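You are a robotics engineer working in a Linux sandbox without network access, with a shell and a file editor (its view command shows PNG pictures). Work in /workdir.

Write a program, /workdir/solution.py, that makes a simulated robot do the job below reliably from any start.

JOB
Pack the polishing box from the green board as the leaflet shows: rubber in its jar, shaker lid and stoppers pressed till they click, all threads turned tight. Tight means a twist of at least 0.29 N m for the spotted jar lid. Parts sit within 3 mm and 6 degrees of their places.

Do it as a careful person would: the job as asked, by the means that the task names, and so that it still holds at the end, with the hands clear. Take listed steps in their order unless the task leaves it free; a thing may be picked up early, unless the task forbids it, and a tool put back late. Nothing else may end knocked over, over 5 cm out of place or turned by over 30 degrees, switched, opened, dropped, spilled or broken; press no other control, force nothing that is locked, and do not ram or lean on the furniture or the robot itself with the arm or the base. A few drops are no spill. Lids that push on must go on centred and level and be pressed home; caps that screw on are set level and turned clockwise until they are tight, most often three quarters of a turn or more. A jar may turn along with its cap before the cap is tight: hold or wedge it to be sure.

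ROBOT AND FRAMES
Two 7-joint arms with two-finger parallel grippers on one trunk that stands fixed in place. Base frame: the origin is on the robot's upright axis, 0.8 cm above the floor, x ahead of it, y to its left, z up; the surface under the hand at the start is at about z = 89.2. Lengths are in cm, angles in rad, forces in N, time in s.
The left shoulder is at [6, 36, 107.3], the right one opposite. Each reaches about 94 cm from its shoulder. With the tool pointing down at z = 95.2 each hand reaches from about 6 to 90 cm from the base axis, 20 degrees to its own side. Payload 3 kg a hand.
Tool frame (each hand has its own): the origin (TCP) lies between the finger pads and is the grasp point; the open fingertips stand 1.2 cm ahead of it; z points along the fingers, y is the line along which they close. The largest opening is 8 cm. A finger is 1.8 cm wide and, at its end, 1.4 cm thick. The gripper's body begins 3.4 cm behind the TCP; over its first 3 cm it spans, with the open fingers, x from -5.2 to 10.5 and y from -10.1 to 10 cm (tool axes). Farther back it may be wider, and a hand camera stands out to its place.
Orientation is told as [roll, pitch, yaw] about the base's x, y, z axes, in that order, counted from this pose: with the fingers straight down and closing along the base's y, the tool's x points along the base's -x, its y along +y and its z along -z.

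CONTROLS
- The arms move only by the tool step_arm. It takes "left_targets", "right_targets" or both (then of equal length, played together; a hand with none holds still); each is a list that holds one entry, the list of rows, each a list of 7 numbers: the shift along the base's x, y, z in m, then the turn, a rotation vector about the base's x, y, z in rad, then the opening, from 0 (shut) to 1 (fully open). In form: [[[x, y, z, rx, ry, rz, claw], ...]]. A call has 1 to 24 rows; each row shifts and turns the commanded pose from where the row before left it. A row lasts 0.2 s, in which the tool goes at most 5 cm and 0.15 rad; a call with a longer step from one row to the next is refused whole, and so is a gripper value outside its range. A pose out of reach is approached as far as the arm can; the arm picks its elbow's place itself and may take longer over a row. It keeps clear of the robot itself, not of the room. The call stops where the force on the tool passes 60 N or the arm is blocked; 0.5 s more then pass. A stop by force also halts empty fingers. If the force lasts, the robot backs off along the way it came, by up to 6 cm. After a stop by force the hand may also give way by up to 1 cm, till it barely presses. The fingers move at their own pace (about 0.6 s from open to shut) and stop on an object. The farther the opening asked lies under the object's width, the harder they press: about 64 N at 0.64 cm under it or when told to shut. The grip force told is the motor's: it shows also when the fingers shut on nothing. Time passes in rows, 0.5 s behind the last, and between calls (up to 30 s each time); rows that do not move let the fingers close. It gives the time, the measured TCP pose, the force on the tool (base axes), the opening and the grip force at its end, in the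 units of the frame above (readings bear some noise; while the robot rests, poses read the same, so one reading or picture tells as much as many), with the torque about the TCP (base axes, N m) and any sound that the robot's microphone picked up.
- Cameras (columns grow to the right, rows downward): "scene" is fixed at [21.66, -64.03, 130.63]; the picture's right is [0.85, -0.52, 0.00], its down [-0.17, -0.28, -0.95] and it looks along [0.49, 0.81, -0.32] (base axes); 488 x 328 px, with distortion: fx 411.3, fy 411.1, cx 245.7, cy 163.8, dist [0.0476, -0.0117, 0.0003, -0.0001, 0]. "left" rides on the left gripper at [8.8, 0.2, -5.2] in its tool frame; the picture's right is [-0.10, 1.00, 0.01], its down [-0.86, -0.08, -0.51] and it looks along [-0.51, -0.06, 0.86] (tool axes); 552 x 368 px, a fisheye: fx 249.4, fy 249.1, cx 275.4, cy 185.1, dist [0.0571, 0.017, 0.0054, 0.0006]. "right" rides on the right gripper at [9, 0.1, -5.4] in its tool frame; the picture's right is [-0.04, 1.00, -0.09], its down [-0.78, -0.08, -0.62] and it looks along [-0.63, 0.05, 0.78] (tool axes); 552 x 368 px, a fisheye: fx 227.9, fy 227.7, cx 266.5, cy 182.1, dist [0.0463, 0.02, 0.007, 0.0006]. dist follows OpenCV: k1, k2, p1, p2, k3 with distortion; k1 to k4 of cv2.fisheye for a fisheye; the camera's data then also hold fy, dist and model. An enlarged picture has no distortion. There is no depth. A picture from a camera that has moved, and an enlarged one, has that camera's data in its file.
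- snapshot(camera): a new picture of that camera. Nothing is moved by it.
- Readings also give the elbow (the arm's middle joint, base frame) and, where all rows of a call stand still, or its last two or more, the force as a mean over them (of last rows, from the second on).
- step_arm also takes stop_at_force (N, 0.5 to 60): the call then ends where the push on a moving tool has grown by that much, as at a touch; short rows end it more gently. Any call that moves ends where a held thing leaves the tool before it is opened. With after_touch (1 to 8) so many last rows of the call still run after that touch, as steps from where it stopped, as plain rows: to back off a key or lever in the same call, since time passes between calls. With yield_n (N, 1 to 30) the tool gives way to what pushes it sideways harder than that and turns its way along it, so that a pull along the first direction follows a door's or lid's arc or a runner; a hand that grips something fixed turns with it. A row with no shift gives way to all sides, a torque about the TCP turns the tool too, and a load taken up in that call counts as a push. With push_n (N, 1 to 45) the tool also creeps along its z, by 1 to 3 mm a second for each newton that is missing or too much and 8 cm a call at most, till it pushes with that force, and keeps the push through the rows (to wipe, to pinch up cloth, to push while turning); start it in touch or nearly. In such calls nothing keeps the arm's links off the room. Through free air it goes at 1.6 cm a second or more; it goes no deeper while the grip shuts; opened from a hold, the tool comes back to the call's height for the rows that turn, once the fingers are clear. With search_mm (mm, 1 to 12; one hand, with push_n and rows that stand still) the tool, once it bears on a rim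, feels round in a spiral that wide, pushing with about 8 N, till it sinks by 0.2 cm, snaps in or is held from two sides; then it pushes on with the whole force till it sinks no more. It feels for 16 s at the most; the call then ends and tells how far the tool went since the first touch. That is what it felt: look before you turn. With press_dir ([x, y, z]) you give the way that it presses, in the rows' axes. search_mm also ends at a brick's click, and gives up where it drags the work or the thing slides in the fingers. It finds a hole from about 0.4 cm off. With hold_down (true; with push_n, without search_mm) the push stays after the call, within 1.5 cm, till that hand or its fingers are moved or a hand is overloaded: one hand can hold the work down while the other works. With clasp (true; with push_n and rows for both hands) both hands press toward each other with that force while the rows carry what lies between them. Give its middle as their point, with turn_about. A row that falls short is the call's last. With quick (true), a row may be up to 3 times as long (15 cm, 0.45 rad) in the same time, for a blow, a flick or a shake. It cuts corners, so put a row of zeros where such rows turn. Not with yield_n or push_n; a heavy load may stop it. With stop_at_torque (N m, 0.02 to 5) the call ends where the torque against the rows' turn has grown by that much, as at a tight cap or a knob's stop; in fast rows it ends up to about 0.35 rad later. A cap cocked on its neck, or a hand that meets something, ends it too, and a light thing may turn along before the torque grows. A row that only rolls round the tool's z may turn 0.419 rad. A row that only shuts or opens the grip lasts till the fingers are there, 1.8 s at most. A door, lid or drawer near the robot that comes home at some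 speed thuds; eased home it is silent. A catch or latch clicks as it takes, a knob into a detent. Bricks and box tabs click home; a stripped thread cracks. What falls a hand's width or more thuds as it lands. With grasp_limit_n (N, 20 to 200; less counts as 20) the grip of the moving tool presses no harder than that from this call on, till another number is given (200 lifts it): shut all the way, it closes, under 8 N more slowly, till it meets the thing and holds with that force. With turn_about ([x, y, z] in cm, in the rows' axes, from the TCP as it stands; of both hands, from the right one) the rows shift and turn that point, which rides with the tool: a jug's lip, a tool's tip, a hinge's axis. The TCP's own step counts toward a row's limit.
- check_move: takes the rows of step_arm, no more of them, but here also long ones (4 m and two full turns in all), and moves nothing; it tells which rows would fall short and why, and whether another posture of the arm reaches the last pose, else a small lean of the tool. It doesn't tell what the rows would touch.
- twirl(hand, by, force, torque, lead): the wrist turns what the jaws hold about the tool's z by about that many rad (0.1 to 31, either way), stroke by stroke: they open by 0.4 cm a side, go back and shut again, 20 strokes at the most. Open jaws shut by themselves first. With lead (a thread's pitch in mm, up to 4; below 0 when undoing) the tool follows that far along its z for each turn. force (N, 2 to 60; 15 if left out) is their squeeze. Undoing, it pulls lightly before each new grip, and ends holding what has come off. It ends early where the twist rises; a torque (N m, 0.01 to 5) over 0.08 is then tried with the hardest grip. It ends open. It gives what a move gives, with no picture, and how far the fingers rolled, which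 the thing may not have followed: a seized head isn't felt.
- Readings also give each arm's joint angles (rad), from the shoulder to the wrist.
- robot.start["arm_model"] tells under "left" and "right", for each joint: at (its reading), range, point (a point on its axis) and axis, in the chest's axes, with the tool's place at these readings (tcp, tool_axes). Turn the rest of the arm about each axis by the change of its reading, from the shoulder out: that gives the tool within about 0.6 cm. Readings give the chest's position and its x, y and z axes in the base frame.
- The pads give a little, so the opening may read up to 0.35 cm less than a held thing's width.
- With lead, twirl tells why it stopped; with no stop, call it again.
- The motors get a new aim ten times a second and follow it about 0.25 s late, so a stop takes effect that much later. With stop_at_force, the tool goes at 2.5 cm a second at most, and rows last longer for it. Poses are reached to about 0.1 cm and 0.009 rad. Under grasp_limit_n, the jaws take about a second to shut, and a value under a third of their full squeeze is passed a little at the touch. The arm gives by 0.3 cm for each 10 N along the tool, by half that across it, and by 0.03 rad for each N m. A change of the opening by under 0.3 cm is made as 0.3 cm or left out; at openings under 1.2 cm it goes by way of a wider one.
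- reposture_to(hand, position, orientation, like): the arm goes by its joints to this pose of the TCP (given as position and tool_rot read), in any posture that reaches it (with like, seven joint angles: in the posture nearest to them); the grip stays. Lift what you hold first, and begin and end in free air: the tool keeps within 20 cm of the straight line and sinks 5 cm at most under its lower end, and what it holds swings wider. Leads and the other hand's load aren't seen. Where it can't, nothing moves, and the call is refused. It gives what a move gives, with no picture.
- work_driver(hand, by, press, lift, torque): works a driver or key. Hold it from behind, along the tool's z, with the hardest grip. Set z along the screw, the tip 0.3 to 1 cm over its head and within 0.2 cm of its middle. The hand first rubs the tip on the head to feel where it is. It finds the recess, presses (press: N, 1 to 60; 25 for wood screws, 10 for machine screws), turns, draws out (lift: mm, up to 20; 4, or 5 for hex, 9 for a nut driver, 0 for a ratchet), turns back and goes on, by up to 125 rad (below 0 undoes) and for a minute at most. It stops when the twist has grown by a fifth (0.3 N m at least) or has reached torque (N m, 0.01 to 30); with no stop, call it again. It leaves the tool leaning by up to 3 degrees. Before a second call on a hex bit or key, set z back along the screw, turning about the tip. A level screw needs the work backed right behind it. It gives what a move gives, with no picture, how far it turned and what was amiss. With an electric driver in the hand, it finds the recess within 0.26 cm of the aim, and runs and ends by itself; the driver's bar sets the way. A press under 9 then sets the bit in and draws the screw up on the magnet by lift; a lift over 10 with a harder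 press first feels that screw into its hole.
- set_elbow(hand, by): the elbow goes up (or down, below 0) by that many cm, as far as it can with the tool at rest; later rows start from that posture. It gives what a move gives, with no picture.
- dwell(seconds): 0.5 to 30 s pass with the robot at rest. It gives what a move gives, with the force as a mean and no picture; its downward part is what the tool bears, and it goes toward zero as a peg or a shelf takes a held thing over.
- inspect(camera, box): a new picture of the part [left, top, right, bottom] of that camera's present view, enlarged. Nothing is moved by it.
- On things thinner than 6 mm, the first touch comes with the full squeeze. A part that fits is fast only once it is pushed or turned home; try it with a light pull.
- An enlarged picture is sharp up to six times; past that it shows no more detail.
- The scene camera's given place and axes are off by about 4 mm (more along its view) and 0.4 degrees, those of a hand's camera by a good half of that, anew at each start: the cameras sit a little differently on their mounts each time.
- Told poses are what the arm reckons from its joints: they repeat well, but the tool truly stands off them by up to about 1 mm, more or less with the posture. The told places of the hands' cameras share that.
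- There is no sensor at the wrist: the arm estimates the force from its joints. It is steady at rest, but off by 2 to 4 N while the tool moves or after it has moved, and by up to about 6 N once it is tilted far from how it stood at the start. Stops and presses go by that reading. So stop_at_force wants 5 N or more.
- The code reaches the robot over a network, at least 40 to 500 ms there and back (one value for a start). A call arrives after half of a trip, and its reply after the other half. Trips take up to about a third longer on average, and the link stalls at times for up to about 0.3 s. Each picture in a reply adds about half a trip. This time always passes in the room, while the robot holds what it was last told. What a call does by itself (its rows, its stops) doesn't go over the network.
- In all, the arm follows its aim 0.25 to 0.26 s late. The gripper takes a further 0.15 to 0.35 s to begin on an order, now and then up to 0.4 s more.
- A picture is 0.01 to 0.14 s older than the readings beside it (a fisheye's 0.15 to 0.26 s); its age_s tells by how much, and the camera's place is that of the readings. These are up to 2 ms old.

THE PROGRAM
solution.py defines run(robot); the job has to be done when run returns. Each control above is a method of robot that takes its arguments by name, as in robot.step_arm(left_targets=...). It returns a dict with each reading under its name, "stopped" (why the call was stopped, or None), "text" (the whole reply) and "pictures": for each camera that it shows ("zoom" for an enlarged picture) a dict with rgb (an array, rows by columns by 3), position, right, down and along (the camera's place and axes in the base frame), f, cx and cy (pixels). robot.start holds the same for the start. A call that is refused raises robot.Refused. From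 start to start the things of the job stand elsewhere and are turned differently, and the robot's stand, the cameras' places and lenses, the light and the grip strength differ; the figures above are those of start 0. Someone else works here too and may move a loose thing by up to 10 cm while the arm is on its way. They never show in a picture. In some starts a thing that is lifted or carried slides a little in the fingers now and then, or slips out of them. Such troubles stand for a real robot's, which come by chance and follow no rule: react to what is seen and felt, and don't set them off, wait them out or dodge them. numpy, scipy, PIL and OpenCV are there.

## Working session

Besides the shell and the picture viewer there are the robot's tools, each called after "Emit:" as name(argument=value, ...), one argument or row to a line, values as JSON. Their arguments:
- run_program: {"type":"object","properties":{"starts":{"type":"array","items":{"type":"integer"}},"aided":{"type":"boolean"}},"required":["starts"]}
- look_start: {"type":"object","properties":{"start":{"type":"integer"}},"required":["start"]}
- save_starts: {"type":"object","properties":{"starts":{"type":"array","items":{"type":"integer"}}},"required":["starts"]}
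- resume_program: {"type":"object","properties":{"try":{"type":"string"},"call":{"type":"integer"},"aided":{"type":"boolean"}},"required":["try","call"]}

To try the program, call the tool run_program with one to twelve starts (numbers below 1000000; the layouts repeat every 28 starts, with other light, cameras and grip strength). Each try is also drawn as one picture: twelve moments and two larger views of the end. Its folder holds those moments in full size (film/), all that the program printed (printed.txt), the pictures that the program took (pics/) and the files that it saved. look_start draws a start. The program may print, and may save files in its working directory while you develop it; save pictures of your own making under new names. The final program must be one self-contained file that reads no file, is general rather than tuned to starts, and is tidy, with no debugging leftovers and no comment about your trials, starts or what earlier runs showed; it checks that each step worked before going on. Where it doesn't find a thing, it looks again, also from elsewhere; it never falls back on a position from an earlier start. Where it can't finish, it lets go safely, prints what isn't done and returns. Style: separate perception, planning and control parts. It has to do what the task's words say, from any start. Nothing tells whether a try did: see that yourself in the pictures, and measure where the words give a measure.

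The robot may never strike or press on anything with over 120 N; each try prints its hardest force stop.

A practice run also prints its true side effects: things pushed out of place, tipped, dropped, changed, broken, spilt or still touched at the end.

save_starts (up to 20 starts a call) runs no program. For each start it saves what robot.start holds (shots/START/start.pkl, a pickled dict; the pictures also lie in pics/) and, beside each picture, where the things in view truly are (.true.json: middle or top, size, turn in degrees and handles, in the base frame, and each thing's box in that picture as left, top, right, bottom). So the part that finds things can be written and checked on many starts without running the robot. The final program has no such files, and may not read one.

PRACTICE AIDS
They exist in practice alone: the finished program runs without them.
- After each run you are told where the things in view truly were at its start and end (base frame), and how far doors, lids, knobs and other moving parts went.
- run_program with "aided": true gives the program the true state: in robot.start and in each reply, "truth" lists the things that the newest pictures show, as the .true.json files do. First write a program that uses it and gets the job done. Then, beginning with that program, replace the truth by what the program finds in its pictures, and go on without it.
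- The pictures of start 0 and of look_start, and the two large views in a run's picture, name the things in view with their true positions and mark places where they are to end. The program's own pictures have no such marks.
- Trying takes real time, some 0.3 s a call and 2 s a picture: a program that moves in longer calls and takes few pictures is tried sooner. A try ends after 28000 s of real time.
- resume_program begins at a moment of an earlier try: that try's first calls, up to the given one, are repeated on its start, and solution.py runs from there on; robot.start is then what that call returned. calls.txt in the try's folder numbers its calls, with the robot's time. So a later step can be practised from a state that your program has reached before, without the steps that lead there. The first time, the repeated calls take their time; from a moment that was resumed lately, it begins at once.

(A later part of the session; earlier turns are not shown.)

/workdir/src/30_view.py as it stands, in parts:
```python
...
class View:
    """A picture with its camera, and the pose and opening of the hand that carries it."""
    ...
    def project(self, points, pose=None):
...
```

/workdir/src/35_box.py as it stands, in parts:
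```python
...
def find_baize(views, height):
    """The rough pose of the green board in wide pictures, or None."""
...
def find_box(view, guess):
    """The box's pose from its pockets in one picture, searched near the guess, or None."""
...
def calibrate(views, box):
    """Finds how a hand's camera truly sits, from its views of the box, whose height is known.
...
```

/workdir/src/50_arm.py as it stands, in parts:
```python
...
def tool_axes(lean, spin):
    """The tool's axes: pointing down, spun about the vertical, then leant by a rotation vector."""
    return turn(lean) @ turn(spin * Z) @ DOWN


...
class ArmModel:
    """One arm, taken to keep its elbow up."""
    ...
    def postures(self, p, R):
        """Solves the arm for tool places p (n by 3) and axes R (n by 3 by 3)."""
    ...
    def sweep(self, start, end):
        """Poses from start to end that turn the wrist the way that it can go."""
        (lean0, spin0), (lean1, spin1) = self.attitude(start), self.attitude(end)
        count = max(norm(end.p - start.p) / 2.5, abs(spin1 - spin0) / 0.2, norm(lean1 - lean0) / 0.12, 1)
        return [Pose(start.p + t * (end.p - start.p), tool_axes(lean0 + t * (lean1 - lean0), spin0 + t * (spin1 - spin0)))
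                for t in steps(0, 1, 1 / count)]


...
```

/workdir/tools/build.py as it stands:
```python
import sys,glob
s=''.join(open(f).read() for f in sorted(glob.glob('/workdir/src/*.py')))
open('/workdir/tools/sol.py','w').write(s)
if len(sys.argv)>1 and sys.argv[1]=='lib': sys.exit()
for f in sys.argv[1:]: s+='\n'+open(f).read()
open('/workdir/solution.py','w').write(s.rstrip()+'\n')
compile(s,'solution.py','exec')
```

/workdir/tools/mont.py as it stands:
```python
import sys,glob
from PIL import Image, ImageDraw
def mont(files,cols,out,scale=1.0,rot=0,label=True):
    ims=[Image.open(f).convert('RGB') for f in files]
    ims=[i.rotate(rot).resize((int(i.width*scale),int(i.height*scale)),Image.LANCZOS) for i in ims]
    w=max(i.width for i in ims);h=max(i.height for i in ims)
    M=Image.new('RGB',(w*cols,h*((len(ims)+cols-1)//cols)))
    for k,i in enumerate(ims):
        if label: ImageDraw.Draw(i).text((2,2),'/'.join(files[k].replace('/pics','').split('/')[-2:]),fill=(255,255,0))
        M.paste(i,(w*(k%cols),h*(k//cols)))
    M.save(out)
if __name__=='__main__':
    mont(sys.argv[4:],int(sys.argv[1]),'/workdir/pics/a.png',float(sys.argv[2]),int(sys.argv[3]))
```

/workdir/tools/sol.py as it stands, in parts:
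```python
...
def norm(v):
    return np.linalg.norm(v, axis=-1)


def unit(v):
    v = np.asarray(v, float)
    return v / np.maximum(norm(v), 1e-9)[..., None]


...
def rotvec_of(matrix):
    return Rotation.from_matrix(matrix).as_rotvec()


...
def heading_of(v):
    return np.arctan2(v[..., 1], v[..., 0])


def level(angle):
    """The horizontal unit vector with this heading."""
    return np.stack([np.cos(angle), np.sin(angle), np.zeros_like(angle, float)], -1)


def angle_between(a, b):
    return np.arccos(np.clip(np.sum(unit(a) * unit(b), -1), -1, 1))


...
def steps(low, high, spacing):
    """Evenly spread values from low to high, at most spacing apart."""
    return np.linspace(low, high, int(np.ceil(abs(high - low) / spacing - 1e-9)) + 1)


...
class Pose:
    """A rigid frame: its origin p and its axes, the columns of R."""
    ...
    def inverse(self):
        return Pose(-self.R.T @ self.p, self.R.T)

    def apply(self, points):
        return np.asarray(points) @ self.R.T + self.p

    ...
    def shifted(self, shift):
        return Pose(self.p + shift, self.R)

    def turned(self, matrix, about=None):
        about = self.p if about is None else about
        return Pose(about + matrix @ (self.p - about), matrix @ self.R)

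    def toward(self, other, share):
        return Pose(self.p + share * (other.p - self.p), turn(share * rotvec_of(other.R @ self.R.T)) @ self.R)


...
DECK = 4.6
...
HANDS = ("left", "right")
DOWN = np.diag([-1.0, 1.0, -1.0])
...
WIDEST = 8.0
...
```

```bash
cd /workdir; cat > src/70_hand.py <<'E'

# ======================================================================================
# Control
# ======================================================================================

class Setback(Exception):
    """A step did not go as planned; the caller looks again and retries."""


class Hand:
    """Drives one arm and its camera."""

    def __init__(self, robot, readings, name):
        self.robot, self.readings, self.name = robot, readings, name
        self.model = ArmModel(robot.start["arm_model"][name], np.array(readings["chest position"]))
        self.lens = View(robot.start["pictures"][name])
        self.mount = self.pose.inverse() * self.lens.told
        self.lens_offset = Pose()
        self.aim, self.opening = self.pose, min(self.width, WIDEST)

    def reading(self, key):
        return np.array(self.readings[f"{self.name}_{key}"], float)

    @property
    def pose(self):
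        return Pose(self.reading("position"), Rotation.from_euler("xyz", self.reading("tool_rot")).as_matrix() @ DOWN)

    @property
    def width(self):
        return float(self.reading("grip_width"))

    def rows(self, poses):
        """The rows that lead from the commanded pose through these poses."""
        return [[*((b.p - a.p) / 100).tolist(), *rotvec_of(b.R @ a.R.T).tolist(), float(self.opening / WIDEST)]
                for a, b in zip([self.aim] + poses, poses)]

    def reaches(self, poses):
        """Whether the arm can go through these poses from where it is."""
        picks = np.unique(np.round(np.linspace(0, len(poses) - 1, 24)).astype(int))
        try:
            reply = self.robot.check_move(**{f"{self.name}_targets": [self.rows([poses[i] for i in picks])]})
        except self.robot.Refused:
            return False
        return "every row is in reach" in reply["text"]

    def send(self, poses, **options):
        """Plays up to 24 poses, one a row."""
        reply = self.robot.step_arm(**{f"{self.name}_targets": [self.rows(poses)]}, **options)
        self.readings.update(reply)
        strayed = reply["stopped"] or "out of reach" in reply["text"] or "push_n" in options
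        self.aim = self.pose if strayed else poses[-1]
        unloaded = norm(self.reading("ft_force")) < 8
        if unloaded and (norm(self.aim.p - self.pose.p) > 0.35 or norm(rotvec_of(self.aim.R.T @ self.pose.R)) > 0.03):
            self.aim = self.pose
        return reply

    def follow(self, poses, stride=3.5, rest=0, **options):
        """Goes through the poses, by at most stride cm a row, then rests for so many rows."""
        fine = []
        for a, b in zip([self.aim] + poses, poses):
            count = max(norm(b.p - a.p) / stride, norm(rotvec_of(b.R @ a.R.T)) / 0.148, 1)
            fine += [a.toward(b, t) for t in steps(0, 1, 1 / count)[1:]]
        fine += fine[-1:] * rest
        for i in range(0, len(fine), 24):
            reply = self.send(fine[i:i + 24], **options)
            if reply["stopped"] or "out of reach" in reply["text"]:
                break
        return reply

    def settle(self, target, within=0.04):
        """Trims the commanded pose till the measured one lies on the target."""
        for _ in range(4):
            shift, twist = target.p - self.pose.p, target.R @ self.pose.R.T
            if norm(shift) < within and norm(rotvec_of(twist)) < 0.012:
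                return
            self.follow([self.aim.turned(twist).shifted(shift)], stride=0.5, rest=1)

    def open(self, opening):
        self.opening = min(opening, WIDEST)
        return self.send([self.aim] * 2)

    def grip(self, force):
        self.opening = 0.0
        return self.send([self.aim] * 3, grasp_limit_n=force)

    def picture(self, target, radius):
        """An enlarged picture of the ball round the target, or None if that is out of sight."""
        camera = self.pose * self.mount
        centre = self.lens.project(target, camera)
        half = max(self.lens.focal[0] * np.arctan(radius / norm(target - camera.p)), 46)
        low, high = np.maximum(centre - half, 0), np.minimum(centre + half, self.lens.size)
        if (high - low < half).any():
            return None
        reply = self.robot.inspect(camera=self.name, box=[int(v) for v in (*low, *high)])
        view = View(reply["pictures"]["zoom"], self.name, None, self.width)
        view.tool, view.pose = view.told * self.mount.inverse(), view.told * self.lens_offset
        return view

E
cat > exp/survey.py <<'E'
import pickle,time
def dump(v): return dict(rgb=v.rgb,position=v.told.p,right=v.told.R[:,0],down=v.told.R[:,1],along=v.told.R[:,2],f=v.focal[0],cx=v.centre[0],cy=v.centre[1],hand=v.hand,tool=(v.tool.p,v.tool.R),opening=v.opening,pose=(v.pose.p,v.pose.R))
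LEANS=[np.zeros(3)]+[t*level(a) for t in (.25,.5,.75) for a in np.arange(12)*np.pi/6]
AX=np.array([tool_axes(l,s) for l in LEANS for s in np.arange(18)*np.pi/9])
def goview(h,target,dist,sight,spin=None):
    s=AX@unit([-.38,0,.92]); p=target-dist*s-AX@h.mount.p
    c=h.model.postures(p,AX).cost+5*angle_between(s,sight)+np.where(p[:,2]<111,99,0)
    want=h.pose.R[:,0] if spin is None else tool_axes(np.zeros(3),spin)[:,0]
    c+=(.25 if spin is None else 2)*angle_between(AX[:,:,0],want)
    for i in np.argsort(c)[:8]:
        path=h.model.sweep(h.aim,Pose(p[i],AX[i]))[1:]
        if h.reaches(path): h.follow(path,rest=2); return True
        print('unreach',h.name,p[i].round(),file=LOG)
def run(robot):
    global LOG
    LOG=open('log.txt','w',buffering=1); t0=time.time()
    rd=dict(robot.start); H={n:Hand(robot,rd,n) for n in HANDS}
    box=find_baize([View(p) for p in robot.start['pictures'].values()],91); S=[]
    def shot(h,P,r,tag):
        v=h.picture(P,r); d=dump(v); d.update(tag=tag,truth=robot.check_move(left_targets=[[[0]*6+[1]]])['truth']); S.append(d); return v
    def park(h):
        h.follow(h.model.sweep(h.aim,Pose([38,h.model.side*52,122],DOWN))[1:])
    park(H['left']); first=True
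    for n in ('right','left'):
        h=H[n]; sd=h.model.side; h.opening=0; C=box.apply(DECK*Z); az=heading_of(C-h.model.shoulder); V=[]
        for sp,d in ((1.1,33),(-.2,26),(-1.5,30),(-2.8,34)):
            spin=az+sd*sp
            goview(h,C,d,tool_axes(-.15*level(az+np.pi/2),spin)@unit([-.38,0,.92]),spin); V.append(shot(h,C,14,'box'))
            if first: box=find_box(V[0],box); first=False; C=box.apply(DECK*Z)
        h.lens_offset,box=calibrate(V,box); print(n,h.lens_offset.p.round(2),rotvec_of(h.lens_offset.R).round(4),box.p.round(2),file=LOG)
        T=box.apply([-sd*26,sd*2,0])
        for sg in ([0,0,-1],[sd*.42,.25,-1],[-sd*.2,.5,-1]):
            goview(h,T,42,box.R@unit(sg)); shot(h,T,23,'survey')
        if n=='right':
            goview(h,box.apply([0,20,8]),50,box.R@unit([-.1,1,-.8])); shot(h,box.apply([0,20,8]),30,'leaflet'); park(h)
    pickle.dump(S,open('shots.pkl','wb')); print(round(time.time()-t0),time.strftime('%X'))
E
python3 tools/build.py exp/survey.py
```

```text
(no output)
```

Emit:
run_program(
  starts=[4,12],
  aided=true,
)

```text
start 4: the program ran to its end; ended at 69 s after 63 calls; force stops 0; side effects: none; picture: runs/012_start4/film.png
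truly, at the start (base frame, cm): stone polish bottle middle [81.9, -32.6, 95.6], turned 116.0 degrees; stone spirit bottle middle [98.2, -39.8, 91.4], turned 60.0 degrees; stone oil bottle middle [76.1, -29.0, 95.6], turned -77.0 degrees; small rubber jar middle [65.4, 24.7, 92.9], turned 169.0 degrees; small polishing rubber middle [80.5, 28.2, 91.1], turned -15.0 degrees; pumice shaker middle [62.2, 5.0, 92.9], turned -126.0 degrees; short polish brush middle [56.0, 15.8, 96.9], turned 59.0 degrees; shellac stick middle [70.9, -27.0, 91.3], turned 100.0 degrees; small cork block middle [76.7, -40.1, 92.5], turned -90.0 degrees; cork stopper middle [54.7, -27.5, 90.6], turned 21.0 degrees; cork stopper middle [66.4, -44.1, 90.5], turned 0.0 degrees; cork stopper middle [57.9, -26.6, 90.5], turned -47.0 degrees; spotted jar lid middle [67.4, 13.9, 91.4], turned 148.0 degrees; shaker lid middle [77.2, 16.1, 91.2], turned -60.0 degrees; checked polishing rubber middle [70.9, 30.3, 91.7]; polish dish middle [64.7, 40.6, 91.2], turned -68.0 degrees
truly, at the end (base frame, cm): stone polish bottle middle [81.9, -32.6, 95.6], turned 116.0 degrees; stone spirit bottle middle [98.2, -39.8, 91.4], turned 60.0 degrees; stone oil bottle middle [76.1, -29.0, 95.6], turned -77.0 degrees; small rubber jar middle [65.4, 24.7, 92.9], turned 169.0 degrees; small polishing rubber middle [80.5, 28.2, 91.1], turned -15.0 degrees; pumice shaker middle [62.2, 5.0, 92.9], turned -126.0 degrees; short polish brush middle [56.0, 15.8, 96.9], turned 59.0 degrees; shellac stick middle [70.9, -27.0, 91.3], turned 100.0 degrees; small cork block middle [76.7, -40.1, 92.5], turned -90.0 degrees; cork stopper middle [54.7, -27.5, 90.6], turned 21.0 degrees; cork stopper middle [66.4, -44.1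, 90.5], turned 0.0 degrees; cork stopper middle [57.9, -26.6, 90.5], turned -47.0 degrees; spotted jar lid middle [67.4, 13.9, 91.4], turned 148.0 degrees; shaker lid middle [77.2, 16.1, 91.2], turned -60.0 degrees; fitted polishing box middle [71.5, -9.6, 93.2], turned -79.0 degrees; baize work board middle [71.7, -9.6, 91.4], turned -79.0 degrees
60 03:14:33

start 12: the program ran to its end; ended at 70 s after 63 calls; force stops 0; side effects: none; picture: runs/012_start12/film.png
truly, at the start (base frame, cm): stone polish bottle middle [30.7, -27.5, 92.2], turned -118.0 degrees; stone spirit bottle middle [55.7, -50.8, 91.9], turned 158.0 degrees; stone oil bottle middle [35.1, -21.5, 91.6], turned 64.0 degrees; small rubber jar middle [77.2, -1.4, 94.5], turned 168.0 degrees; small polishing rubber middle [71.1, 0.2, 93.9], turned -49.0 degrees; pumice shaker middle [73.7, 19.3, 91.6], turned 156.0 degrees; short polish brush middle [64.7, 11.3, 97.3], turned -36.0 degrees; shellac stick middle [53.4, -29.4, 91.8], turned -95.0 degrees; small cork block middle [50.2, -38.5, 93.3], turned -62.0 degrees; cork stopper middle [44.7, -17.5, 91.0], turned 75.0 degrees; cork stopper middle [48.1, -29.9, 92.2], turned 86.0 degrees; cork stopper middle [65.1, -33.0, 92.2], turned -70.0 degrees; spotted jar lid middle [82.2, 4.4, 91.8], turned -60.0 degrees; shaker lid middle [91.6, 6.8, 90.5], turned 84.0 degrees; fitted polishing box middle [63.2, -13.5, 93.6], turned -117.0 degrees; leaflet middle [86.1, -24.9, 103.2], turned -117.0 degrees
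truly, at the end (base frame, cm): stone polish bottle middle [30.7, -27.5, 92.2], turned -118.0 degrees; stone spirit bottle middle [55.7, -50.8, 91.9], turned 158.0 degrees; stone oil bottle middle [35.1, -21.5, 91.6], turned 64.0 degrees; small rubber jar middle [77.2, -1.4, 94.5], turned 168.0 degrees; small polishing rubber middle [71.1, 0.2, 93.9], turned -49.0 degrees; pumice shaker middle [73.7, 19.3, 91.6], turned 156.0 degrees; short polish brush middle [64.7, 11.3, 97.3], turned -36.0 degrees; shellac stick middle [53.4, -29.4, 91.8], turned -95.0 degrees; small cork block middle [50.2, -38.5, 93.3], turned -62.0 degrees; cork stopper middle [44.7, -17.5, 91.0], turned 75.0 degrees; cork stopper middle [48.1, -29.9, 92.2], turned 86.0 degrees; cork stopper middle [65.1, -33.0, 92.2], turned -70.0 degrees; spotted jar lid middle [82.2, 4.4, 91.8], turned -60.0 degrees; shaker lid middle [91.6, 6.8, 90.5], turned 84.0 degrees; fitted polishing box middle [63.2, -13.5, 93.6], turned -117.0 degrees; baize work board middle [63.3, -13.6, 91.8], turned -117.0 degrees
61 03:14:38
```

```bash
cd /workdir; for d in $(ls -d runs/* | tail -2); do cat $d/log.txt; done;  d=$(ls -d runs/*start4); python3 tools/mont.py 5 0.7 0 $d/pics/*zoom.png
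```

```text
right [ 0.14 -0.09 -0.15] [ 0.0035 -0.0038  0.0023] [ 63.1  -13.45  91.05]
left [ 0.    0.11 -0.19] [ 0.0032 -0.0014 -0.0039] [ 63.18 -13.53  91.05]
right [ 0.1  -0.11 -0.08] [ 0.0017  0.0051 -0.006 ] [71.45 -9.66 90.97]
left [0.36 0.17 0.13] [-0.0035 -0.0007  0.0014] [71.49 -9.52 90.97]
```

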